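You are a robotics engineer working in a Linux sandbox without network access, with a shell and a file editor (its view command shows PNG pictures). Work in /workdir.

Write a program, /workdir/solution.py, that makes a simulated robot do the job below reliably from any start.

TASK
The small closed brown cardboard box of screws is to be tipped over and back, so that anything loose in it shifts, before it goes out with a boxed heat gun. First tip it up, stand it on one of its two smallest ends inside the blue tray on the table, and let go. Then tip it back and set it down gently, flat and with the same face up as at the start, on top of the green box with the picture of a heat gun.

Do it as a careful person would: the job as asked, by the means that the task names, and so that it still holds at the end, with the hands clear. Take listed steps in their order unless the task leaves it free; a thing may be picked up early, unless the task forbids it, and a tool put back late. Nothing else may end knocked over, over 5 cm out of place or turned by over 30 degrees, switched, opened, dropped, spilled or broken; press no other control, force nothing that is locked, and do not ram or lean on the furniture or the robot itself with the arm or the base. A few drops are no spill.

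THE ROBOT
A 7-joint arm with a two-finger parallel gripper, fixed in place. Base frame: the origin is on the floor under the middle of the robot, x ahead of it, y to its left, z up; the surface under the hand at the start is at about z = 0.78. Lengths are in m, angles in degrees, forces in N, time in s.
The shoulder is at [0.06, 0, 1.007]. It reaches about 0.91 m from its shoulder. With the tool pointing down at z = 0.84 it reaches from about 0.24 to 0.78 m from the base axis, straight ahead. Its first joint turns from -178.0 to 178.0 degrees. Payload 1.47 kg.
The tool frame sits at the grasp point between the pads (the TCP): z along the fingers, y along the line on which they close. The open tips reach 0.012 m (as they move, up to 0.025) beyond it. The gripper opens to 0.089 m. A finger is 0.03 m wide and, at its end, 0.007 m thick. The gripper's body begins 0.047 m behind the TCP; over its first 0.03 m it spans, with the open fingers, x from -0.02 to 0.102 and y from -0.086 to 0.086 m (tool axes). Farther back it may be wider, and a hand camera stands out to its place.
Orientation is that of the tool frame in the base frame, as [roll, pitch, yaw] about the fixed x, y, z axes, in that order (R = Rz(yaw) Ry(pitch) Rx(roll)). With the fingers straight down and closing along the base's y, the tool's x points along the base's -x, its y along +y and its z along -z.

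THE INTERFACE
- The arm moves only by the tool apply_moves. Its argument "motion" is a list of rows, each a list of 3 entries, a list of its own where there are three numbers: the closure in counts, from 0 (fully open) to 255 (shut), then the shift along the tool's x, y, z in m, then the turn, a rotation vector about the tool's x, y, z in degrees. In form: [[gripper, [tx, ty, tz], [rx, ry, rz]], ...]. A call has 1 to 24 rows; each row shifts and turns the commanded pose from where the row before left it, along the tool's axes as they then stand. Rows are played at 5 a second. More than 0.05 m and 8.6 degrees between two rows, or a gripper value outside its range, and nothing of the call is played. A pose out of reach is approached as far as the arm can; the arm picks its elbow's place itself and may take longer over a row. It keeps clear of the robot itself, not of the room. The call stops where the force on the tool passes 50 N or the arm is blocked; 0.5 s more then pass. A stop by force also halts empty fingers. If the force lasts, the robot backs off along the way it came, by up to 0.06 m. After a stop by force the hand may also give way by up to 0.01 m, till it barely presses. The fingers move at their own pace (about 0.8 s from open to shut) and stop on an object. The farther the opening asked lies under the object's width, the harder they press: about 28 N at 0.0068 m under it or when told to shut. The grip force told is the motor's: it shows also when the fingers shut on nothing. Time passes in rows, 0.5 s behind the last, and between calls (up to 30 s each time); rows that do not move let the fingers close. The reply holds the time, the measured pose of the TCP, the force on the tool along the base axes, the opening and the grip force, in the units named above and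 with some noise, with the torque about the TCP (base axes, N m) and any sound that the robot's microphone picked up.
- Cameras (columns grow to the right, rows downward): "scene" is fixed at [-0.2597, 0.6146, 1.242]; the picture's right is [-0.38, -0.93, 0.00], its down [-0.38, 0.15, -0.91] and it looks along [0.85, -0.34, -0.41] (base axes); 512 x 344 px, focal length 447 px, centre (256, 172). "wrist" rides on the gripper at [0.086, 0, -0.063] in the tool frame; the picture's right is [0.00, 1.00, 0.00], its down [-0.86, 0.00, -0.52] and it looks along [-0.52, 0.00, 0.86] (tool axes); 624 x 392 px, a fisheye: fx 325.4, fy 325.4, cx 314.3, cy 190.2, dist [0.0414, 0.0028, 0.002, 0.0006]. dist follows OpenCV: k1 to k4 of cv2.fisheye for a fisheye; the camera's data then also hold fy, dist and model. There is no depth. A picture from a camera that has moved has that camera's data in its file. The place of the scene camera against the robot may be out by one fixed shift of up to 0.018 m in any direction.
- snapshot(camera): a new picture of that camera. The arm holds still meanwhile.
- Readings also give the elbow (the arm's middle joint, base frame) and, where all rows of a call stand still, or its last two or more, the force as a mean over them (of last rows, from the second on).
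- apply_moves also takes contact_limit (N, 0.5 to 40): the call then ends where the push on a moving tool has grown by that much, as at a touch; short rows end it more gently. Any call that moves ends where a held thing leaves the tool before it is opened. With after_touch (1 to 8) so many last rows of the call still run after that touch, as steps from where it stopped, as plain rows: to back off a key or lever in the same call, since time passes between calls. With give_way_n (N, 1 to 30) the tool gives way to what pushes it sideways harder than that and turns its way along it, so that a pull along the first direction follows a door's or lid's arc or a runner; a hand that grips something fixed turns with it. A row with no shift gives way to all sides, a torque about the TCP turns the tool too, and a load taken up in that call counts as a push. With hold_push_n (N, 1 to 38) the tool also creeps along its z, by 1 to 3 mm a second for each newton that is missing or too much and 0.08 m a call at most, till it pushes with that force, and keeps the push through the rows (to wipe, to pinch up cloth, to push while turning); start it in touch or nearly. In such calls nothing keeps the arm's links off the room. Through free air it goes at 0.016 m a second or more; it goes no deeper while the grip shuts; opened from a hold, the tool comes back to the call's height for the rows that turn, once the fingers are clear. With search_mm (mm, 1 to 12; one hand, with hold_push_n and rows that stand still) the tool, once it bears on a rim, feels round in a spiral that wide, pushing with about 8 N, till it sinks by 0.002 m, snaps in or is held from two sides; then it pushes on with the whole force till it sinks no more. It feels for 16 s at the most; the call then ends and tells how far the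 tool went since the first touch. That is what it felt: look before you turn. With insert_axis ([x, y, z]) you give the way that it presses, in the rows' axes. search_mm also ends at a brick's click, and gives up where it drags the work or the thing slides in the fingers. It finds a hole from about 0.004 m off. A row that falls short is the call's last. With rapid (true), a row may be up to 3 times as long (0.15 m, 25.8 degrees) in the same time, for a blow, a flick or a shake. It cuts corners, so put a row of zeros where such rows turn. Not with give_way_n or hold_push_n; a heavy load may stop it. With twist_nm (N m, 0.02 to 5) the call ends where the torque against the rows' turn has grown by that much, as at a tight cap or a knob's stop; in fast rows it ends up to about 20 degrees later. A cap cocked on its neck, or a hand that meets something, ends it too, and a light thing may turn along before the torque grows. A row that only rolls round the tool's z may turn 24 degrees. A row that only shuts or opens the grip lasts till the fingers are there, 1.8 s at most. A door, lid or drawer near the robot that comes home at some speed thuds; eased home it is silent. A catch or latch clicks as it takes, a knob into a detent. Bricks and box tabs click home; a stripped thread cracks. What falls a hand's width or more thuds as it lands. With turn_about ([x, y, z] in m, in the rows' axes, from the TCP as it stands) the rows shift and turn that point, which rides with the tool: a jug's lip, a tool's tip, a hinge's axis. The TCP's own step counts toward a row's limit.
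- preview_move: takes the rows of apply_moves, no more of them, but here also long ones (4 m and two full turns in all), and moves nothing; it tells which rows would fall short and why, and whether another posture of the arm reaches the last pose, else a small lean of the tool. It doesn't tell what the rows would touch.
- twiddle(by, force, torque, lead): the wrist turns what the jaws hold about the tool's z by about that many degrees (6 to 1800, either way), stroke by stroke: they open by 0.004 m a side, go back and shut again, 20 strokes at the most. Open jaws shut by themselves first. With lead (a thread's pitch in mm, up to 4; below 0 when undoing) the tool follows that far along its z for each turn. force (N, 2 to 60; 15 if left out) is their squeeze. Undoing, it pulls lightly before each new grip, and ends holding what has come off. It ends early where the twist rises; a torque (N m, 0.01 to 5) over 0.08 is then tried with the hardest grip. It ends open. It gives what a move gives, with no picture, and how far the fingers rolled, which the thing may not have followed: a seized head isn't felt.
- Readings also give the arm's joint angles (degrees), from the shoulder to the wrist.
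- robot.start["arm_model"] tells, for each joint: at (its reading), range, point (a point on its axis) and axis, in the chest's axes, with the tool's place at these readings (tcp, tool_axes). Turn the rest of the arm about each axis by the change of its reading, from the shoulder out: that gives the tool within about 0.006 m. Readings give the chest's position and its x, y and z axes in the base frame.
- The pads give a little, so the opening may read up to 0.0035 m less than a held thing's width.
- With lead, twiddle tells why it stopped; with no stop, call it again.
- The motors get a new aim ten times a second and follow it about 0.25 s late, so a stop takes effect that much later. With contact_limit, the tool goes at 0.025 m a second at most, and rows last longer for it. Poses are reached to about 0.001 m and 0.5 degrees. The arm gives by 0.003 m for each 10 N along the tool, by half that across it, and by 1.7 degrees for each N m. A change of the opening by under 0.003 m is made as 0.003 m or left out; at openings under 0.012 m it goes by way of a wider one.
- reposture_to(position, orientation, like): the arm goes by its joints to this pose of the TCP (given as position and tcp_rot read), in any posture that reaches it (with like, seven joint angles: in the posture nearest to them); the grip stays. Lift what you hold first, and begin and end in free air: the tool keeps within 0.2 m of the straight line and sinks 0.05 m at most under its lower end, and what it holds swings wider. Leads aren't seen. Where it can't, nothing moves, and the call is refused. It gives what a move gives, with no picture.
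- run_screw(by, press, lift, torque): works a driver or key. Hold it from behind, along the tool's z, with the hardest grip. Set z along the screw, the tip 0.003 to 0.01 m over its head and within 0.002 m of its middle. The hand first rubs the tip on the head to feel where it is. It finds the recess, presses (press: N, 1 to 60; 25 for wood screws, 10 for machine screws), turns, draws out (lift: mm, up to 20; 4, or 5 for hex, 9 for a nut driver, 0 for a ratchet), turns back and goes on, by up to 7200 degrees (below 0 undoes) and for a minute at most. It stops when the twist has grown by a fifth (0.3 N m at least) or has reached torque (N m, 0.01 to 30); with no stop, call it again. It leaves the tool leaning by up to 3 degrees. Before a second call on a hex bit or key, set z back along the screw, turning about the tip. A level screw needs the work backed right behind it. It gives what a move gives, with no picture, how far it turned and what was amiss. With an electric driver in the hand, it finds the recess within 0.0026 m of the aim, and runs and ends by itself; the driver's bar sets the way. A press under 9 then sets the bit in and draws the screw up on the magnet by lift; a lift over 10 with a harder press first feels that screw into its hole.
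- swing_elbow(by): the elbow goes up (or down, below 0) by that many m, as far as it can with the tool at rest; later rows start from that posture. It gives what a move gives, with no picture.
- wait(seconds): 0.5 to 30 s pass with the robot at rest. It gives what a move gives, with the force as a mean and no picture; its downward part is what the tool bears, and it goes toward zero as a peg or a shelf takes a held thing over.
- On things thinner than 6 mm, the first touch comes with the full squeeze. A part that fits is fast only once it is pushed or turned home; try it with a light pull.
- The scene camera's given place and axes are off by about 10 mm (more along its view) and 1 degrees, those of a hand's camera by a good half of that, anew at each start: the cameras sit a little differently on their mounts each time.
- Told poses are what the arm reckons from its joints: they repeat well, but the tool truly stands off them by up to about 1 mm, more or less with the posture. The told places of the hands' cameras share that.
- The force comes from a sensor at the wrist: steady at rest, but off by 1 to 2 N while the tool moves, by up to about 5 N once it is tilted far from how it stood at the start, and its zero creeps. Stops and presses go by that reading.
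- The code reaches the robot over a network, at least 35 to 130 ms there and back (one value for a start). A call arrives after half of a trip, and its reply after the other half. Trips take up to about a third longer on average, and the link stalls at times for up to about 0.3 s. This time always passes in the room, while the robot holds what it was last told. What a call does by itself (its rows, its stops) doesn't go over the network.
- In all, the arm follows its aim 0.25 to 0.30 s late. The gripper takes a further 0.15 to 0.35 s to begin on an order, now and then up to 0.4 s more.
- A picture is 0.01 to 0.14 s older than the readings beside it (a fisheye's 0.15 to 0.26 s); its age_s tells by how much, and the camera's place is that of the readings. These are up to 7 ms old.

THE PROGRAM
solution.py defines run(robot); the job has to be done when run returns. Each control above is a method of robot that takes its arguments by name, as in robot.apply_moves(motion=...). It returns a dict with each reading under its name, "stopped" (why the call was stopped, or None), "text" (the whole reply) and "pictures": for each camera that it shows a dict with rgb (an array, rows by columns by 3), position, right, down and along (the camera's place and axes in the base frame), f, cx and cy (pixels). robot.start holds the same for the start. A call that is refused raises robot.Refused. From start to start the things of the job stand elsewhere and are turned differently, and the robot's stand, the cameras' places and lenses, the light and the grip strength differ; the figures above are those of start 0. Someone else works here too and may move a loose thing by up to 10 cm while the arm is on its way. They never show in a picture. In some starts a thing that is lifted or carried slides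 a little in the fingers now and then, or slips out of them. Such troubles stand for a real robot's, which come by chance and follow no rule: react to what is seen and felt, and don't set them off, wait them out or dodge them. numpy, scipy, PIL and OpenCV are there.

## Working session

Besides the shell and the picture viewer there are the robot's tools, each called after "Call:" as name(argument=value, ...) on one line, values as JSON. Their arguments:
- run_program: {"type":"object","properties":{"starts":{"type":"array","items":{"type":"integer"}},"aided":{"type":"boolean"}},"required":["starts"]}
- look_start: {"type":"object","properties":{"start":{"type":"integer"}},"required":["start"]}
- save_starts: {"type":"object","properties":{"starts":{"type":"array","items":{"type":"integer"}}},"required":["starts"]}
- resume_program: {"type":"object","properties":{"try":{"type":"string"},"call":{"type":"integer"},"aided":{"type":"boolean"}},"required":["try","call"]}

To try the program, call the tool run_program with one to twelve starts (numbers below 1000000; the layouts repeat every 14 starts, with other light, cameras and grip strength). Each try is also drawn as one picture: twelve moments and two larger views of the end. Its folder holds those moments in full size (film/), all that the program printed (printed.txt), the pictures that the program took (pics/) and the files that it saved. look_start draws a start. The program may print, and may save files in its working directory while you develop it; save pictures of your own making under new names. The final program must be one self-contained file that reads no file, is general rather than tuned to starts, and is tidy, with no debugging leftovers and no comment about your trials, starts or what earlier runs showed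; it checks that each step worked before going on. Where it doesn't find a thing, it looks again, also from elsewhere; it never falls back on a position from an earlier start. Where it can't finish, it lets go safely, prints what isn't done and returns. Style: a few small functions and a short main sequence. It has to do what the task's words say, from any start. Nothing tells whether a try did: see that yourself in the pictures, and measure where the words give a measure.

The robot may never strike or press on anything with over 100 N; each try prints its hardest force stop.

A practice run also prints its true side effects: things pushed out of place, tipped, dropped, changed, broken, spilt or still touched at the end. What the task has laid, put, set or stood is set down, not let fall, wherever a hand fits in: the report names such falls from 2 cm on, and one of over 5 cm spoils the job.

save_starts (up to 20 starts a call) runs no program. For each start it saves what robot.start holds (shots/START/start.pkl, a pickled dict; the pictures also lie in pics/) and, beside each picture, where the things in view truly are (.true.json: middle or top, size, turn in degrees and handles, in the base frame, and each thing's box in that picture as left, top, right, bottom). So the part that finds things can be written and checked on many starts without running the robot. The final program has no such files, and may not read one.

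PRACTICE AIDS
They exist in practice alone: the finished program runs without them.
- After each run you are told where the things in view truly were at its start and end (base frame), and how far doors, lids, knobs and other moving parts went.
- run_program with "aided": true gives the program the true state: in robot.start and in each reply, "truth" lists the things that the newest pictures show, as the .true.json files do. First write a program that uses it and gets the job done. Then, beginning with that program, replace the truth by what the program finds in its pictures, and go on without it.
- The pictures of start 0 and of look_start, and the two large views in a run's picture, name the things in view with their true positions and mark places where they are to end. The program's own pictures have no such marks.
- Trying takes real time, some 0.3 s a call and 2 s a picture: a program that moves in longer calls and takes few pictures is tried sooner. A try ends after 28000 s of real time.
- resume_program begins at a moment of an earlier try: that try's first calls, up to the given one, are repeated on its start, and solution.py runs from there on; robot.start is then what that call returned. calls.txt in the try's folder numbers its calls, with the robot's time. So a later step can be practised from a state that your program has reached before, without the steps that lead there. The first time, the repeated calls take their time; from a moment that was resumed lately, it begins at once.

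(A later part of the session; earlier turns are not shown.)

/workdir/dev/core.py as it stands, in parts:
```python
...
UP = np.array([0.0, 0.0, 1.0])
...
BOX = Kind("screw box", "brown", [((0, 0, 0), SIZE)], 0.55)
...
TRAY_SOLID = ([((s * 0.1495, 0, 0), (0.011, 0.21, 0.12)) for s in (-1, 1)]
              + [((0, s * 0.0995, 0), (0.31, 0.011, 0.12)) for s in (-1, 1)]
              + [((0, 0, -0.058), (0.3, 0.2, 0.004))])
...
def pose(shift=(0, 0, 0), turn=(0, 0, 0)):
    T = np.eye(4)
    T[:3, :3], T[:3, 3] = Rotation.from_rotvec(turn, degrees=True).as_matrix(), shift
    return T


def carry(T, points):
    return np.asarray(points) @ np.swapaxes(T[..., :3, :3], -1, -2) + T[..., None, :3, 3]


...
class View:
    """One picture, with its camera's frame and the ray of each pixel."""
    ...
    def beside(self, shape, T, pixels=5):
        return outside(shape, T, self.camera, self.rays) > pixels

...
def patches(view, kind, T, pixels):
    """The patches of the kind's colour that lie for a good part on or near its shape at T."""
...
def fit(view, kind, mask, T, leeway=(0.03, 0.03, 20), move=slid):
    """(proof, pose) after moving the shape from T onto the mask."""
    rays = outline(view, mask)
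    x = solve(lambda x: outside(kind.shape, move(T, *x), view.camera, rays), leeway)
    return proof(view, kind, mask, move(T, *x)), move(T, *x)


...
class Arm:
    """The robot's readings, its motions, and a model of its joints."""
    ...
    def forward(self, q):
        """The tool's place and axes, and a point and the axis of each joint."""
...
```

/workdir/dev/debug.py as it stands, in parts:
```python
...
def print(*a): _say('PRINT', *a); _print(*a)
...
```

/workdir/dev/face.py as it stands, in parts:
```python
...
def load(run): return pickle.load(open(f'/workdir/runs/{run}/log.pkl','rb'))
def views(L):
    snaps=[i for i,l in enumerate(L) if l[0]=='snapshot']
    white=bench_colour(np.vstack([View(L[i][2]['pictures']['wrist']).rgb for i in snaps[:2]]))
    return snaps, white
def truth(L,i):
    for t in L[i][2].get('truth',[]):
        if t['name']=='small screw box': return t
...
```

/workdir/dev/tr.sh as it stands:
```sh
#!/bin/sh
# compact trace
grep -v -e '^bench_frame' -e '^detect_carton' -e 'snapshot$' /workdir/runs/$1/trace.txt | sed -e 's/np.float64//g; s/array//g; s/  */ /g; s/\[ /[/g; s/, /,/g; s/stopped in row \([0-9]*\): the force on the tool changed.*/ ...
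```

```bash
cd /workdir; sh dev/tr.sh 011_start26 150 | grep -v truth | sed -e 's/F \[[^]]*\]//' | head -95; cat runs/010_start7/trace.txt | cut -c1-200 | tail -20
```

```text
 #1 apply 6 2.1 [0.4394,-0.0004,1.12] [179.9,0.0,-179.9] [80,60,-129,105,47,113,134]  0.0887 0.0 
 #2 repos 0 6.8 [0.292,0.3012,1.1202] [-180.0,-9.9,107.4] [50,-23,-2,116,8,82,-60]  0.0887 0.0 
 #3 apply 7 8.9 [0.4112,0.3479,1.0798] [179.8,-31.2,107.6] [48,-6,-15,111,31,68,-85]  0.0887 0.1 
 #5 apply 18 13.6 [0.3065,0.4412,1.0801] [-179.9,-30.7,-1.7] [21,-6,50,109,-27,67,82]  0.0887 0.0 
calibrate () -> (T([0.0031 0.0022 0.0078] rv[0.1 0.1 -0. ]),T([0.3894 0.4422 0.84 ] rv[0. 0. -42.8])) 0.1s
 #7 apply 14 17.6 [0.5045,0.154,1.0819] [179.8,-30.9,19.2] [24,-24,-4,133,-3,40,2]  0.0887 0.0 
search (heat gun box) -> (T([0.5772 0.1777 0.82 ] rv[0. 0. 44.]),.) 0.2s
 #9 apply 21 23.1 [0.1776,0.5921,1.0785] [179.5,-30.9,79.0] [53,2,26,108,-3,39,2]  0.0887 0.1 
search (screw box) -> (T([0.2369 0.6156 0.7975] rv[0. 0. 57.7]),.) 0.2s
plan_transfer (tray_spots) -> None 0.3s
plan_transfer (tray_spots) -> G(front[0. 1. 0.] tilt 52.5 carry 52.5 up[-0. -1. -0.] w0.07) 0.5s
plan_drag (tray_spots) -> (way,[[0.2369 0.6156 0.839 103.9638 0. ]
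 [0.18 0.66 0.839 103.9638 0. ]
 [0.18 0.66 0.839 28.9638 0. ]]) 2.8s
 #11 apply 6 29.2 [0.1778,0.5919,1.0786] [179.5,-30.9,79.0] [53,2,26,108,-2,39,2]  0.0299 0.0 
 #12 apply 10 31.9 [0.2369,0.6159,0.9086] [-179.8,-0.5,104.1] [58,39,23,75,-15,69,-22]  0.0299 0.1 
track (screw box) -> T([0.2373 0.6138 0.7975] rv[0. 0. 57.6]) proof 0.97 0.1s
 #14 apply 4 5 35.5 [0.2367,0.6159,0.8552] [180.0,0.2,104.0] [60,41,20,79,-15,63,-22]  0.0299 0.0 
 #15 apply 20 3 38.7 [0.2369,0.6159,0.8402] [180.0,0.2,104.0] [60,42,20,79,-15,61,-22]  0.0299 0.0 TOUCH 13
 #16 apply 16 42.6 [0.1806,0.6605,0.84] [-179.9,-0.1,80.1] [70,49,16,67,-13,65,6]  0.0299 0.1 
 #17 apply 15 46.2 [0.1796,0.6604,0.8401] [179.8,0.3,28.7] [76,48,7,67,-5,65,54]  0.0299 0.4 
 #18 apply 7 48.3 [0.1791,0.66,0.908] [179.8,0.3,28.7] [76,46,7,61,-5,74,53]  0.0299 0.0 
 #19 apply 6 51.0 [0.1791,0.6604,0.9081] [179.9,0.2,29.0] [76,46,7,60,-5,74,53]  0.0887 0.1 
 #20 apply 11 53.9 [0.1639,0.5802,1.0804] [179.7,-30.8,79.8] [67,-1,13,111,0,39,1]  0.0887 0.1 
search (screw box) -> (T([0.1883 0.6591 0.7975] rv[0. 0. 50.1]),.) 0.4s
name_faces () -> T([0.1883 0.6591 0.7975] rv[0. 0. 50.1]) last T([0.1777 0.6593 0.7974] rv[-0.2 -0.1 -17.7]) fell False 0.0s
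plan_transfer (tray_spots) -> None 0.1s
plan_transfer (tray_spots) -> G(front[0. 1. 0.] tilt 52.5 carry 52.5 up[-0. -1. -0.] w0.07) 0.5s
plan_drag (tray_spots) -> (way,[[0.1922 0.6478 0.8358 108.9867 30. ]
 [0.1639 0.6487 0.8358 108.9867 30. ]
 [0.1521 0.6509 0.8358 48.9867 30. ]]) 2.9s
 #22 apply 6 60.1 [0.164,0.5802,1.0805] [179.7,-30.8,79.7] [67,-1,13,111,0,39,1]  0.0304 0.1 
 #23 apply 10 62.8 [0.1915,0.6486,0.9057] [179.9,-30.4,109.1] [57,27,21,103,17,27,-49]  0.0304 0.0 
track (screw box) -> T([0.1903 0.6591 0.7975] rv[0. 0. 50.]) proof 0.97 0.0s
 #25 apply 4 5 66.3 [0.1919,0.6475,0.852] [-179.7,-29.9,108.9] [58,32,20,104,19,21,-52]  0.0304 0.1 
 #26 apply 20 3 68.6 [0.1923,0.6481,0.8444] [-179.9,-30.0,109.0] [58,33,20,105,19,20,-52]  0.0304 0.1 TOUCH 8
 #27 apply 21 73.0 [0.1546,0.6521,0.8438] [-179.9,-30.1,56.1] [115,36,-34,107,10,16,26]  0.0304 0.4 stopped in row 19: the arm was blo
 #28 apply 7 75.1 [0.154,0.6522,0.9138] [-179.8,-30.1,56.1] [119,29,-38,105,6,24,27]  0.0304 0.1 ['stops so far: 1']
 #29 apply 6 77.8 [0.154,0.6522,0.9136] [-179.8,-30.1,56.1] [119,29,-38,105,6,24,27]  0.0887 0.1 ['stops so far: 1']
 #30 apply 10 80.5 [0.1505,0.5811,1.0801] [179.7,-30.8,81.4] [122,-1,-40,111,-2,39,1]  0.0887 0.1 ['stops so far: 1']
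search (screw box) -> (T([0.1602 0.6645 0.7975] rv[0. 0. 46.7]),.) 0.4s
name_faces () -> T([0.1602 0.6645 0.7975] rv[0. 0. 46.7]) last T([0.1623 0.6604 0.7969] rv[0.1 -0.1 -2.9]) fell False 0.0s
plan_transfer (tray_spots) -> G(front[0. 1. 0.] tilt 30.0 carry 30.0 up[-0. -1. -0.] w0.07) 0.4s
 #32 apply 10 84.2 [0.1799,0.6467,0.8782] [-179.9,-30.5,136.3] [91,36,-24,90,54,55,-96]  0.0887 0.1 ['stops so far: 1']
track (screw box) -> T([0.1621 0.6649 0.7975] rv[0. 0. 46.7]) proof 0.95 0.1s
 #34 apply 3 85.7 [0.182,0.6459,0.8782] [179.8,-29.9,137.2] [91,36,-25,90,53,55,-96]  0.0887 0.1 ['stops so far: 1']
 #35 apply 5 6 89.6 [0.1834,0.6452,0.8079] [-179.7,-29.7,136.5] [90,42,-22,91,58,50,-101]  0.0887 0.0 ['stops so far: 1']
track (screw box) -> T([0.1627 0.6647 0.7975] rv[0. 0. 46.5]) proof 0.94 0.1s
 #37 apply 3 6 91.2 [0.1824,0.6452,0.8081] [179.8,-29.9,136.7] [90,42,-22,91,58,49,-102]  0.0887 0.2 ['stops so far: 1']
 #38 apply 6 93.4 [0.1825,0.6453,0.8085] [179.7,-29.9,136.8] [90,42,-22,91,58,49,-102]  0.0687 21.9 ['stops so far: 1']
 #40 apply 12 96.8 [0.1834,0.6453,0.9552] [-179.8,-30.2,136.5] [91,31,-26,86,47,62,-89]  0.0687 21.8 ['stops so far: 1']
 #41 apply 23 103.0 [0.3689,0.4292,0.9549] [179.8,-30.3,-6.5] [111,8,-49,118,-30,49,88]  0.0687 21.6 ['stops so far: 1']
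check_hold () -> None T([0.0185 0.0004 0.0233] rv[150.1 -0.1 90.3]) 0.1s
track (blue tray) -> T([0.3895 0.4412 0.84 ] rv[0. 0. -42.9]) proof 0.97 0.1s
goal_stays (tray_spots) -> True 0.1s
 #43 apply 15 8 108.4 [0.3688,0.4308,0.8813] [-179.5,-1.5,-6.6] [84,18,-32,112,11,52,54]  0.0687 21.4 ['stops so far: 1']
 #44 apply 15 8 112.1 [0.3695,0.4287,0.8816] [179.7,59.9,-6.7] [45,54,-16,63,48,115,36]  0.0687 21.8 ['stops so far: 1']
 #45 apply 24 2.5 115.7 [0.3686,0.429,0.864] [179.8,59.9,-7.1] [45,55,-15,64,48,113,35]  0.0687 21.5 TOUCH 15
lower () -> True 0.0s
 #46 apply 6 118.1 [0.3686,0.429,0.864] [179.8,59.9,-7.1] [45,55,-15,64,48,113,35]  0.0887 0.0 ['stops so far: 1']
 #47 apply 8 120.4 [0.3684,0.429,0.9406] [179.8,59.8,-7.1] [44,50,-14,62,48,118,41]  0.0887 0.1 ['stops so far: 1']
 #48 wait 0 122.5 [0.3684,0.4289,0.9405] [179.8,59.9,-7.1] [44,50,-14,62,48,118,41]  0.0887 0.1 ['stops so far: 1']
track (screw box) -> T([0.3571 0.4277 0.834 ] rv[-90. 0. -88.4]) proof 0.90 0.1s
plan_transfer (carton_spots) -> G(front[0. 0. 1.] tilt -30.0 carry 60.0 up[0. 0. 1.] w0.07) 0.1s
 #50 apply 7 125.0 [0.3669,0.4273,0.9405] [-179.8,29.9,1.7] [60,31,-20,81,29,94,34]  0.0887 0.1 ['stops so far: 1']
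track (screw box) -> T([0.3553 0.4283 0.834 ] rv[-90. 0. -95.9]) proof 0.93 0.1s
 #52 apply 4 126.8 [0.365,0.4277,0.9395] [179.9,30.1,-6.1] [63,29,-24,86,32,91,39]  0.0887 0.0 ['stops so far: 1']
 #53 apply 5 6 131.0 [0.3644,0.4278,0.8622] [179.9,30.1,-5.6] [62,34,-22,91,34,82,35]  0.0887 0.1 ['stops so far: 1']
track (screw box) -> T([0.3544 0.4276 0.834 ] rv[-90. 0. -96.]) proof 0.93 0.1s
 #55 apply 3 6 132.5 [0.364,0.4264,0.8622] [179.9,30.1,-6.1] [62,33,-22,92,34,82,35]  0.0887 0.0 ['stops so far: 1']
 #56 apply 6 134.8 [0.3642,0.4264,0.8627] [179.9,30.1,-6.1] [62,33,-22,92,34,82,35]  0.0684 21.4 ['stops so far: 1']
 #58 apply 14 138.7 [0.3636,0.4267,0.8823] [-179.6,-25.3,-6.2] [99,14,-39,123,-24,38,86]  0.0684 21.1 ['stops so far: 1']
 #59 apply 14 142.2 [0.3636,0.4265,0.9542] [179.3,-60.2,-5.5] [114,11,-42,124,-67,58,123]  0.0684 21.8 ['stops so far: 1']
 #60 apply 12 145.3 [0.524,0.1798,0.954] [-179.7,-60.0,-11.3] [94,-17,-59,144,-104,50,123]  0.0684 21.1 ['stops so far: 1']
check_hold () -> None T([0.0102 -0.0003 0.0259] rv[120.1 -0. 89.9]) 0.0s
goal_stays (carton_spots) -> False 0.1s
 #62 apply 10 148.4 [0.5014,0.1512,1.0801] [179.8,-31.0,18.7] [94,-52,-53,130,-59,64,42]  0.0684 21.0 ['stops so far: 1']
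 #64 apply 5 150.5 [0.5398,0.21,1.0801] [-179.9,-31.4,23.8] [108,-45,-64,120,-59,59,39]  0.0684 20.6 ['stops so far: 1']
 #66 apply 11 153.7 [0.3534,0.3909,1.0806] [-179.9,-31.0,52.8] [124,-42,-55,127,-52,56,36]  0.0684 20.8 ['stops so far: 1']
 #68 apply 12 157.2 [0.5093,0.1525,1.0801] [179.8,-30.7,19.1] [96,-52,-55,128,-60,65,41]  0.0684 20.6 ['stops so far: 1']
 #70 apply 10 160.2 [0.7098,0.0577,1.0801] [-179.9,-31.1,5.2] [123,-47,-89,92,-64,63,34]  0.0684 21.3 ['stops so far: 1']
search TROUBLE the heat gun box was not found
PRINT Looking again: the heat gun box was not found.
 #72 apply 15 164.6 [0.381,0.3484,1.0382] [180.0,-31.1,29.4] [117,-39,-54,132,-60,57,62]  0.0589 0.0 stopped in row 15: the held thing 
 #73 apply 23 3 169.8 [0.381,0.3482,0.9714] [180.0,-31.1,29.3] [118,-34,-62,139,-66,46,67]  0.0589 0.0 ['stops so far: 1']
 #74 apply 22 3 175.0 [0.3816,0.3484,0.9107] [-180.0,-31.0,29.3] [123,-26,-73,142,-73,35,74]  0.0589 0.0 TOUCH 22
 #75 apply 6 177.4 [0.3816,0.3487,0.911] [179.9,-31.0,29.5] [123,-26,-73,142,-73,35,74]  0.0887 0.0 ['stops so far: 1']
 #76 apply 7 179.5 [0.3809,0.3484,0.9806] [-180.0,-31.0,29.3] [117,-35,-60,138,-64,48,66]  0.0887 0.0 ['stops so far: 1']
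let_go () -> False 0.2s
 #77 apply 7 181.6 [0.3453,0.3009,1.0801] [-179.7,-31.1,46.5] [111,-57,-44,138,-55,65,41]  0.0887 0.0 ['stops so far: 1']
 #79 apply 5 184.1 [0.3913,0.3741,1.0807] [179.8,-30.9,48.6] [125,-44,-59,124,-55,58,38]  0.0887 0.0 ['stops so far: 1']
search (screw box) -> (T([0.4443 0.4314 0.8015] rv[0. 0. -30.5]),.) 1.2s
name_faces () -> T([0.4443 0.4314 0.8015] rv[0. 0. -30.5]) last T([0.4001 0.3595 0.8996] rv[-28.8 -0. -60.5]) fell False 0.0s
 #81 apply 4 186.2 [0.3413,0.3785,1.0794] [179.9,-31.2,53.5] [124,-47,-53,130,-55,59,39]  0.0887 0.0 ['stops so far: 1']
search (blue tray) -> (T([0.3889 0.439 0.84 ] rv[0. 0. -43.4]),.) 0.2scat: runs/010_start7/trace.txt: No such file or directory
```

```bash
cd /workdir; cat > /tmp/j.py <<'E'
import sys; sys.path.insert(0,'/workdir/dev')
import pickle, numpy as np
from core import *
np.set_printoptions(suppress=True,precision=3,linewidth=200)
L=pickle.load(open('runs/011_start6/log.pkl','rb'))
class R: start=L[0][2]
a=Arm(R); print(a.model['range'].tolist())
for q in ([117,36,-28,106,30,14,-7],[115,36,-34,107,10,16,26],[88,33,-3,100,41,26,-67],[87,3,-5,145,83,4,-88],[37,-35,8,172,28,-2,-20]):
    p,Rm,pts,ax=a.forward(np.array(q,float))
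    J=np.hstack([np.cross(ax,p-pts),0.3*ax]); print(q,np.linalg.svd(J)[1], pts[3],pts[5],p)
for i in (35,36,37,39): print(L[i][2]['joint angles'],L[i][2]['position'],L[i][2]['tcp_rot'])
print(L[36][2]['text']); print(L[36][1]['motion'][:4], L[37][1]['motion'][:3])
E
python3 /tmp/j.py; ls runs/011_start6/film
```

```text
[[-175.0, 175.0], [-116.0, 118.0], [-175.0, 175.0], [-3.0, 181.0], [-175.0, 175.0], [-95.0, 178.0], [-175.0, 175.0]]
[117, 36, -28, 106, 30, 14, -7] [1.03  0.995 0.432 0.231 0.133 0.084] [-0.013  0.198  1.217] [0.025 0.486 1.019] [0.071 0.668 0.842]
[115, 36, -34, 107, 10, 16, 26] [1.031 0.964 0.429 0.232 0.121 0.102] [-0.001  0.201  1.219] [0.084 0.482 1.027] [0.157 0.654 0.849]
[88, 33, -3, 100, 41, 26, -67] [1.066 1.005 0.421 0.245 0.142 0.089] [0.07  0.203 1.224] [0.099 0.506 1.048] [0.091 0.673 0.851]
[87, 3, -5, 145, 83, 4, -88] [0.878 0.842 0.413 0.196 0.161 0.027] [0.068 0.067 1.297] [0.104 0.312 1.048] [0.182 0.442 0.838]
[37, -35, 8, 172, 28, -2, -20] [0.892 0.713 0.334 0.166 0.106 0.06 ] [-0.045 -0.07   1.277] [0.176 0.118 1.079] [0.37  0.234 0.954]
[88.3, 33.4, -3.0, 100.2, 41.4, 26.1, -66.6] [0.0867, 0.6701, 0.844] [179.9, -30.0, 118.4]
[116.9, 36.4, -28.5, 105.6, 29.5, 13.7, -7.4] [0.0778, 0.671, 0.844] [-179.9, -30.4, 77.9]
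[116.8, 36.3, -28.5, 105.6, 29.5, 13.7, -7.4] [0.0781, 0.6707, 0.8441] [-179.9, -30.4, 77.8]
[116.9, 36.4, -28.5, 105.6, 29.5, 13.8, -7.3] [0.078, 0.6706, 0.8439] [-179.9, -30.4, 77.9]
time_s: 91.6
position: [0.0778, 0.671, 0.844]
tcp_rot: [-179.9, -30.4, 77.9]
contact_force: [0.0, 0.1, 1.6]
ft_torque: [-0.07, 0.04, 0.03]
finger_gap: 0.0301
finger_force: 0.0
joint angles: [116.9, 36.4, -28.5, 105.6, 29.5, 13.7, -7.4]
elbow: [-0.0129, 0.2001, 1.215]
joints allow a turn about the tool's z of: [0.0, -230.0]
chest position: [0.0, 0.0001, 1.007]
chest axes: [[1.0, 0.0, 0.0], [0.0, 1.0, 0.0001], [0.0, -0.0001, 1.0]]
stops so far: 1
stopped in row 14: the arm was blocked (hand on something outside); the commanded pose is now the measured one
[[169, [-0.0007516949907984127, -0.00020041248700297665, -0.00043434175242451634], [0.10000000000000075, 1.164166500209766e-15, -1.7811970232552956e-15]], [169, [0.0002543232383374061, -0.0007067856994042998, 0.00014683359011530284], [-1.8749999999999971, 0.0, 3.2475952641916357]], [169, [0.00021374582553268517, -0.0007244791695073527, 0.00012340620990947127], [-1.8750000000000042, -3.1828265645319715e-15, 3.2475952641916566]], [169, [0.000172253120288679, -0.0007390703085823902, 9.945038536735007e-05], [-1.8750000000000047, 0.0, 3.247595264191654]]] [[169, [0.007084472697696409, -2.1075174019793974e-05, -0.012075172977338067], [-0.1000000000000018, -3.1515255389833517e-15, -4.2674824210397876e-16]], [169, [0.007084472697696409, -1.3877787807814457e-17, -0.012075191368901617], [5.618803518006187e-16, -1.1529945476916595e-15, -9.725630943132522e-16]], [169, [0.007084472697696187, -1.3877787807814457e-17, -0.012075191368901506], [5.618803518006187e-16, -1.1529945476916595e-15, -9.725630943132522e-16]]]
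00_0s.png
01_8s.png
02_21s.png
03_27s.png
04_41s.png
05_46s.png
06_61s.png
07_67s.png
08_80s.png
09_86s.png
10_97s.png
11_98s.png
```

View /workdir/runs/011_start6/film.png

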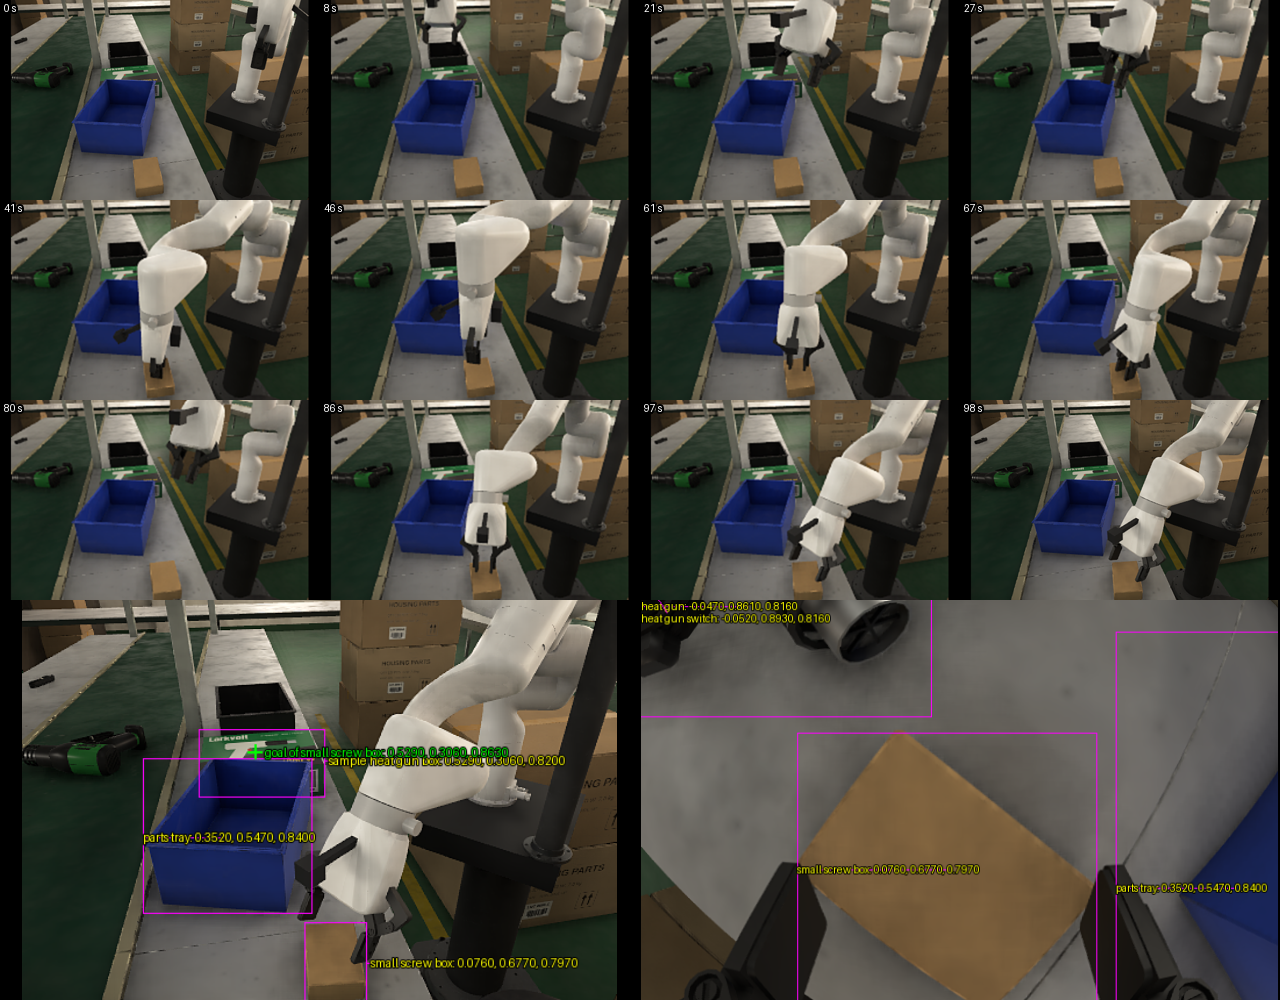

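```bash
cd /workdir; cat dev/plan_test.py dev/face.py dev/truth.py; python3 - <<'E'
import pickle
L=pickle.load(open('runs/011_start4/log.pkl','rb'))
print([t for t in L[49][2]['truth'] if 'screw' in t['name']])
E
```

```text
import sys, time
sys.path.insert(0,'/workdir/dev')
import core
from core import *
from truth import *
np.set_printoptions(suppress=True, precision=3, linewidth=200)
FAR={}
class R:
    def __init__(s,k): s.start=shot(k)
HG={6:((-0.047,0.861,0.816),-65)}
def make(k, rng=None):
    L=layout(k); c=Cell(R(k%14))
    c.tray=pose(L['tray'][0],L['tray'][1]*UP); c.carton=pose(L['gun'][0],L['gun'][1]*UP); c.box=pose(L['box'][0],L['box'][1]*UP); c.box[2,3]=0.7975
    n=(L['bin'][0][:2]@ahead(45)[:2]) if 'bin' in L else (L['tray'][0][:2]@ahead(45)[:2])
    n=BENCH.get(k%14,n)
    c.bench=(pose(n*ahead(45),45*UP),0.38)
    g=c.grid; c.bare=abs(g@ahead(45)-n-0*g[...,2])<0.185
    for T,h in ((c.tray,(.17,.12)),(c.carton,(.145,.12))): c.bare&=~np.all(abs(carry(inv(T),g)[...,:2])<h,-1)
    pts=[]
    if 'hg' in L:
        T=pose(L['hg'][0],L['hg'][1]*UP)
        pts+=list(carry(T,np.array(list(product(np.arange(-.12,.121,.01),np.arange(-.1,.101,.01),(-.016,.014,.034))))))
        c.bare&=~np.all(abs(carry(inv(T),g)[...,:2])<(.13,.11),-1)
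    c.clutter=cKDTree(np.array(pts).reshape(-1,3))
    return c
BENCH={}
import pickle,os
if os.path.exists('/workdir/dev/bench.pkl'): BENCH=pickle.load(open('/workdir/dev/bench.pkl','rb'))
def look(c):
    p=c.box[:3,3]; h=azimuth(p); w=np.r_[p[:2]-0.08*ahead(h)[:2],1.08,h,31]
    c.arm.w=w; c.arm.q=c.arm.joints(np.array([h,0,0,110,0,40,0.]),[w]*8)[0][-1]
def sim(c,goals=(IN_TRAY,ON_CARTON)):
    look(c); log=[]
    for goal in goals:
        for _ in range(5):
            flat=upward(c.box)[2]!=0
            l0=0.003 if place_at(c,c.box[:3,3]) is IN_TRAY else 0.01
            targets=[p for p in dict.fromkeys((goal,IN_TRAY)) if grasps(upward(c.box),p)]
            done=None
            for target,least in product(targets,(l0,0.002)):
                g=plan_transfer(c,c.box,target,least)
                if g:
                    w=grasp_poses(c.box[None],g)[0]; hold=inv(tool(w))@c.box; way=reach(c,w,opening(g)); lift=plan_lift(c,w,way.q,hold,g)
                    over,down=plan_set_down(c,lift.corners[-1],lift.q,target,hold,g)
                    e=down.corners[-1]; c.box=tool(raised(e,-LIFT))@hold; c.arm.w=hover(c,raised(e,-LIFT)); c.arm.q=c.arm.joints(down.q,[c.arm.w]*3)[0][-1]
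                    log.append('T%s(%+.0f>%+.0f up%.0f dn%.0f z%.2f tw%+.0f>%+.0f)'%('' if least>0.002 else '!',g.tilt,e[4],abs(lift.corners[1,4]-g.carry_tilt),abs(down.corners[1,4]-g.carry_tilt),over.corners[:,2].max(),w[3]-azimuth(w),e[3]-azimuth(e)))
                    done=target is goal; break
                press=flat and least>0.002 and plan_drag(c,target)
                if press:
                    cs=press[1]; c.box=tool(cs[-1])@inv(tool(cs[0]))@c.box; look(c); done=False
                    log.append('D(%.2f %+.0f)'%(norm(cs[1,:2]-cs[0,:2]),cs[2,3]-cs[0,3])); break
            if done is None: return False,log
            if done: break
        else: return False,log
    return True,log
if __name__=='__main__':
    for k in range(14):
        c=make(k); t=time.time(); ok,log=sim(c); print(k,ok,'%.1fs'%(time.time()-t),' '.join(log),flush=True)
import sys, pickle, numpy as np, cv2
sys.path.insert(0,'/workdir/dev')
from core import *
def load(run): return pickle.load(open(f'/workdir/runs/{run}/log.pkl','rb'))
def views(L):
    snaps=[i for i,l in enumerate(L) if l[0]=='snapshot']
    white=bench_colour(np.vstack([View(L[i][2]['pictures']['wrist']).rgb for i in snaps[:2]]))
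    return snaps, white
def truth(L,i):
    for t in L[i][2].get('truth',[]):
        if t['name']=='small screw box': return t
def rect(L,i,white,step=0.00033):
    p=L[i][2]['pictures']['wrist']; v=View(p,white=white); t=truth(L,i)
    T=pose(t['centre'],t['yaw']*UP)
    sc,T=fit(v,BOX,patches(v,BOX,T,30),T,(0.03,0.03,20,0.005))
    x,y=np.meshgrid(np.arange(-.038,.038,step),np.arange(.053,-.053,-step))
    pts=carry(T,np.dstack([x,y,np.full_like(x,.0175)]))
    return np.dstack([v.sample(p['rgb'][...,c].astype(np.float32),pts) for c in range(3)]),t,sc
if __name__=='__main__':
    L=load(sys.argv[1]); snaps,white=views(L); ims=[]
    for i in map(int,sys.argv[2:]):
        im,t,sc=rect(L,i,white); g=im.sum(2); g=cv2.GaussianBlur(g,(0,0),1.0); 
        m=np.zeros_like(g); m[14:-14,14:-14]=1
        lo=cv2.GaussianBlur(g*m,(0,0),25)/cv2.GaussianBlur(m,(0,0),25)
        e=np.clip(128+(g/lo-1)*2500,0,255); e=np.dstack([e]*3)
        o=np.uint8(np.vstack([im,e])).copy(); cv2.putText(o,f"{i} t{t['tilt']}",(10,30),0,0.7,(255,255,255),2); ims.append(o); print(i,t['yaw'],t['tilt'],round(sc,2))
    cv2.imwrite('/workdir/dev/v.png',np.hstack(ims)[...,::-1])
import pickle, json, glob, numpy as np
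def shot(s): return pickle.load(open(f'/workdir/shots/{s}/start.pkl','rb'))
_c={}
def layout(s):
    s%=14
    if s in _c: return _c[s]
    out={}
    for k in range(s,60,14):
        for f in glob.glob(f'/workdir/shots/{k}/pics/*.true.json'):
            for t in json.load(open(f))['things']:
                if t['name']=='small screw box': out['box']=(np.array(t['centre']),t['yaw'])
                if t['name']=='sample heat gun box': out['gun']=(np.array(t['centre']),t['yaw'])
                if t['name']=='heat gun': out['hg']=(np.array(t['centre']),t['yaw'])
    for k in range(s,60,14):
        for f in glob.glob(f'/workdir/shots/{k}/pics/*.true.json'):
            for t in json.load(open(f))['things']:
                if t['name']=='parts tray':
                    c=np.array(t.get('centre') or t['top'])
                    if c[1]>out['gun'][0][1]: c[2]=.84; out['tray']=(c,t['yaw'])
                    else: out['bin']=(c,t['yaw'])
    _c[s]=out; return out
[{'name': 'small screw box', 'centre': [0.486, 0.224, 1.042], 'size': [0.07, 0.1, 0.035], 'yaw': -63.0, 'tilt': 45, 'foot_top_z': [0.994, 1.09]}]
```

```bash
cd /workdir; cat > dev/hold_test.py <<'E'
import sys
sys.path.insert(0,'/workdir/dev')
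from face import *
import re
np.set_printoptions(suppress=True, precision=4, linewidth=200)
def handT(r):
    T=pose(r['position']); T[:3,:3]=Rotation.from_euler('xyz',r['tcp_rot'],degrees=True).as_matrix(); return T
def last_state(L,i):
    while 'position' not in L[i][2]: i-=1
    return L[i][2]
def mount_of(run):
    s=[l for l in open(f'/workdir/runs/{run}/trace.txt') if l.startswith('calibrate')][-1]
    v=[float(x) for x in re.findall(r'-?\d+\.\d*',s)]
    return pose(v[:3],v[3:6])
def view_at(run,L,i,white):
    v=View(L[i][2]['pictures']['wrist'],mount_of(run),white); r=last_state(L,i); H=handT(r)
    fingers=[((0,s*(r['finger_gap']/2+0.032),-0.02),(0.036,0.07,0.075)) for s in (-1,1)]
    v.clear&=v.beside(fingers,H); return v,H
def pitch(hold): return np.degrees(np.arctan2(*(hold[:3,:3]@UP)[[0,2]]))
if __name__=='__main__':
    run='011_start4'; L=load(run); snaps,white=views(L)
    v,H=view_at(run,L,36,white)
    box=pose((0.263,0.42,0.834))@pose(turn=-75*UP)@pose(turn=(-90,0,0))
    sc,seen=fit(v,BOX,patches(v,BOX,box,30),box,(0.005,0.005,2,0.005)); hold=inv(H)@box; sh=inv(H)@seen
    print(sc,hold[:3,3],sh[:3,3],pitch(hold))
    for i in (40,42,44,46,49,51,53,55,58):
        v,H=view_at(run,L,i,white); t=truth(L,i)
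        def slip(T,x,z,p=0.0): return H@pose((x,0,z),(0,p,0))@inv(H)@T
        old=H@sh; out=[]
        for lee in ((0.005,0.005),(0.005,0.005,5),(0.01,0.01,15)):
            s,new=fit(v,BOX,patches(v,BOX,old,30),old,lee,slip); h=inv(H)@new@inv(old)@H@hold
            out.append('%.2f %s %.1f'%(s,h[[0,2],3].round(3),np.degrees(np.arccos(abs((H@h)[2,2])))))
        print(i,carry(inv(H),t['centre'])[0][[0,2]].round(3),t['tilt'],' | '.join(out))
E
python3 dev/hold_test.py
```

```text
0.8546760907280917 [0.0076 0.0003 0.0291] [-0.0098  0.0001 -0.001 ] 120.19935866982435
40 [0.006 0.032] 3 0.41 [0.021 0.061] 0.7 | -0.11 [0.027 0.062] 40.0 | -0.11 [0.027 0.062] 40.0
42 [0.004 0.031] 33 0.51 [0.022 0.059] 28.7 | -0.04 [0.029 0.058] 12.1 | -0.04 [0.029 0.057] 12.1
44 [0.004 0.031] 33 0.32 [0.023 0.056] 28.8 | 0.29 [0.022 0.056] 20.5 | 0.30 [0.022 0.056] 20.5
46 [0.002 0.034] 36 0.20 [0.02  0.049] 28.9 | 0.24 [0.02  0.058] 6.6 | 0.24 [0.02  0.058] 6.6
49 [-0.004  0.041] 45 0.36 [0.007 0.074] 28.8 | -0.24 [0.012 0.074] 9.4 | -0.24 [0.012 0.074] 9.4
51 [-0.004  0.041] 45 0.34 [0.005 0.069] 28.8 | -0.12 [0.014 0.07 ] 7.5 | -0.12 [0.014 0.07 ] 7.5
53 [-0.004  0.041] 45 0.34 [0.004 0.072] 28.7 | 0.29 [0.005 0.076] 36.0 | 0.29 [0.005 0.076] 36.0
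55 [-0.01   0.046] 51 0.25 [-0.002  0.081] 28.6 | 0.39 [-0.001  0.078] 34.3 | 0.39 [-0.001  0.078] 34.3
58 [-0.019  0.053] 60 0.29 [-0.015  0.088] 28.8 | 0.43 [-0.014  0.087] 36.9 | 0.43 [-0.014  0.087] 36.9
```

```bash
cd /workdir; cat > dev/hold_test2.py <<'E'
from hold_test import *
import glob,os
def slip(H):
    return lambda T,x,y,z,p=0.0: H@pose((x,y,z),(0,p,0))@inv(H)@T
for run in sorted(os.listdir('/workdir/runs')):
    if not run.startswith('011'): continue
    L=load(run); snaps,white=views(L)
    s=[l for l in open(f'/workdir/runs/{run}/trace.txt') if l.startswith('calibrate')][-1]
    n=[float(x) for x in re.findall(r'-?\d+\.\d*',s)]; tray=pose(n[6:9],n[11]*UP)
    hold=None
    for i in snaps:
        r=last_state(L,i); t=truth(L,i)
        if r['finger_force']<10 or t is None: hold=None; continue
        v,H=view_at(run,L,i,white)
        fingers=[((0,s*(r['finger_gap']/2+0.032),-0.02),(0.036,0.07,0.075)) for s in (-1,1)]
        v.on_tray=(cv2.erode(np.uint8(~v.beside(TRAY_SOLID,tray,1)),np.ones((21,21)))>0)&v.beside(fingers,H,2)
        if hold is None:
            hd=r['tcp_rot'][2]; B=pose(t['centre'],(hd+90)*UP)
            if t['tilt']>45: B=B@pose(turn=(90,0,0))
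            hold=inv(H)@B; t0=t['tilt']; p0=r['tcp_rot'][1]; continue
        old=H@hold; out=[]
        for lee in ((0.005,0.002,0.005),(0.005,0.002,0.005,5),(0.003,0.002,0.003,2)):
            sc,new=fit(v,BOX,patches(v,BOX,old,30),old,lee,slip(H)); h=inv(H)@new
            out.append('%.2f %s %5.1f'%(sc,np.int32(1000*(h[:3,3]-carry(inv(H),t['centre'])[0])),np.degrees(np.arccos(abs(new[2,2])))))
        print(run,i,np.int32(1000*(carry(inv(H),t['centre'])[0]-hold[:3,3])),t['tilt'],' | '.join(out))
E
cd dev; python3 hold_test2.py
```

```text
011_start26 42 [1 0 1] 1 0.75 [-1  2  0]   0.4 | 0.92 [-1  2  0]   0.9 | 0.92 [-1  2  0]   0.9
011_start26 61 [0 0 1] 0 0.85 [-1  1  0]   0.2 | 0.85 [-1  1  0]   0.7 | 0.85 [-1  1  0]   0.7
011_start26 63 [-1  0  0] 29 0.74 [-2  0  2]  28.9 | 0.54 [-1  0  2]  31.8 | 0.55 [-1  0  2]  31.7
011_start26 65 [-1  0  0] 29 0.88 [-2  0  0]  28.5 | 0.86 [-1  0  0]  31.0 | 0.86 [-1  0  0]  30.9
011_start26 67 [-1  0  0] 29 0.92 [-1  0  0]  28.9 | 0.91 [-1  0  0]  29.3 | 0.91 [-1  0  0]  29.3
011_start26 69 [0 0 0] 29 0.78 [-3  1  1]  29.2 | 0.61 [-2  1  2]  30.9 | 0.61 [-2  1  2]  30.9
011_start26 71 [-3  0  3] 33 0.83 [-3  0  1]  28.8 | 0.85 [-1  0  0]  32.2 | 0.85 [-1  0  0]  32.2
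011_start4 21 [ 0 -1  0] 0 0.95 [-2 -1  2]   0.2 | 0.95 [-2 -1  2]   0.4 | 0.95 [-2 -1  2]   0.5
011_start4 40 [-1  0  3] 3 0.92 [-5 -1  4]   0.5 | 0.92 [-4 -1  4]   2.4 | 0.92 [-4 -1  4]   2.4
011_start4 42 [-3  0  2] 33 0.93 [-3 -1  3]  28.7 | 0.95 [-2 -1  3]  32.6 | 0.95 [-2 -1  3]  32.6
011_start4 44 [-3  0  1] 33 0.92 [-3  0  4]  28.8 | 0.96 [-1  0  4]  32.4 | 0.96 [-1  0  4]  32.4
011_start4 46 [-5  1  4] 36 0.89 [-3  0  3]  28.9 | 0.94 [-1  0  3]  34.7 | 0.94 [-1  0  3]  34.7
011_start4 49 [-11   0  12] 45 0.72 [-9  0  3]  28.8 | 0.46 [-4 -1  6]  42.8 | 0.46 [-4 -1  6]  42.8
011_start4 51 [-12   0  11] 45 0.42 [-10  -2   6]  28.8 | 0.35 [-4 -2  9]  44.8 | 0.35 [-4 -2  9]  44.8
011_start4 53 [-11   0  11] 45 0.60 [-8 -1  5]  28.7 | 0.48 [-3  0  7]  42.4 | 0.48 [-3  0  7]  42.4
011_start4 55 [-17   0  17] 51 0.58 [-11   0   4]  28.6 | 0.82 [-4  0  1]  44.5 | 0.82 [-4  0  1]  44.5
011_start4 58 [-26   0  23] 60 0.36 [-17  -1   6]  28.8 | 0.91 [-4  0  2]  53.5 | 0.91 [-4  0  2]  53.5
011_start5 25 [0 0 0] 0 0.87 [-1  1  0]   0.2 | 0.91 [-1  1  0]   3.5 | 0.91 [-1  1  0]   3.5
011_start5 44 [0 0 0] 0 0.76 [-1  1  1]   0.3 | 0.77 [-1  1  0]   1.4 | 0.77 [-1  1  0]   1.4
011_start5 46 [0 0 0] 14 0.85 [-1  0  0]  13.8 | 0.85 [-1  0  0]  16.3 | 0.86 [-1  0  0]  16.3
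011_start5 48 [0 0 0] 14 0.77 [-1  0  1]  13.6 | 0.79 [0 1 0]  16.6 | 0.79 [0 1 0]  16.5
011_start5 50 [0 0 0] 14 0.85 [-1  1  0]  13.8 | 0.84 [0 1 0]  15.4 | 0.84 [0 1 0]  15.4
011_start5 53 [0 0 0] 14 0.81 [-2  0  0]  13.5 | 0.83 [-2  0  0]  15.4 | 0.83 [-2  0  0]  15.4
011_start5 55 [0 0 0] 14 0.80 [-1  1  0]  14.0 | 0.82 [0 1 0]  15.8 | 0.82 [0 1 0]  15.7
011_start5 57 [0 0 0] 14 0.85 [-2  1  0]  13.7 | 0.86 [-1  0  0]  15.8 | 0.86 [-1  0  0]  15.8
011_start5 59 [0 0 0] 14 0.76 [-1  1  0]  13.9 | 0.77 [0 1 0]  17.4 | 0.77 [0 1 0]  17.4
011_start5 61 [0 0 0] 13 0.83 [-2  0  0]  13.4 | 0.85 [-1  0  0]  16.5 | 0.85 [-1  0  0]  16.4
011_start5 63 [0 0 0] 14 0.85 [-1  0  1]  13.8 | 0.86 [0 0 0]  16.2 | 0.86 [0 0 0]  16.1
011_start5 65 [0 0 0] 14 0.79 [-1  1  0]  13.9 | 0.80 [0 1 0]  17.0 | 0.79 [0 1 0]  17.0
011_start5 68 [0 0 0] 14 0.84 [-3  0  0]  13.5 | 0.85 [-2  0  0]  16.1 | 0.85 [-2  0  0]  16.1
011_start5 87 [0 0 0] 1 0.94 [-2  0  2]   0.5 | 0.94 [-2  0  3]   0.8 | 0.94 [-2  0  3]   0.8
011_start5 89 [0 0 0] 8 0.89 [-2  1  3]   8.2 | 0.89 [-2  1  3]   8.1 | 0.89 [-2  1  3]   8.1
011_start5 91 [0 0 0] 9 0.92 [-3  0  2]   8.5 | 0.92 [-3  0  2]   9.0 | 0.92 [-3  0  2]   9.0
011_start5 93 [0 0 0] 9 0.89 [-1  0  3]   8.7 | 0.89 [-2  0  3]   9.9 | 0.89 [-2  0  3]   9.9
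011_start5 95 [0 0 0] 8 0.91 [-2  0  3]   8.3 | 0.90 [-2  0  3]   8.5 | 0.90 [-2  0  3]   8.5
011_start5 97 [0 0 0] 8 0.94 [-1  1  1]   8.1 | 0.94 [-2  1  2]   9.0 | 0.94 [-2  1  2]   9.0
011_start5 99 [0 0 0] 9 0.93 [-2  1  3]   8.6 | 0.93 [-2  1  3]   8.9 | 0.93 [-2  1  3]   8.9
011_start5 102 [0 0 0] 8 0.94 [-2  0  2]   8.4 | 0.93 [-3  0  2]   9.0 | 0.93 [-3  0  2]   9.0
011_start5 105 [0 0 0] 8 0.88 [-1  0  3]   8.4 | 0.92 [-2  0  3]   9.8 | 0.92 [-2  0  3]   9.8
```

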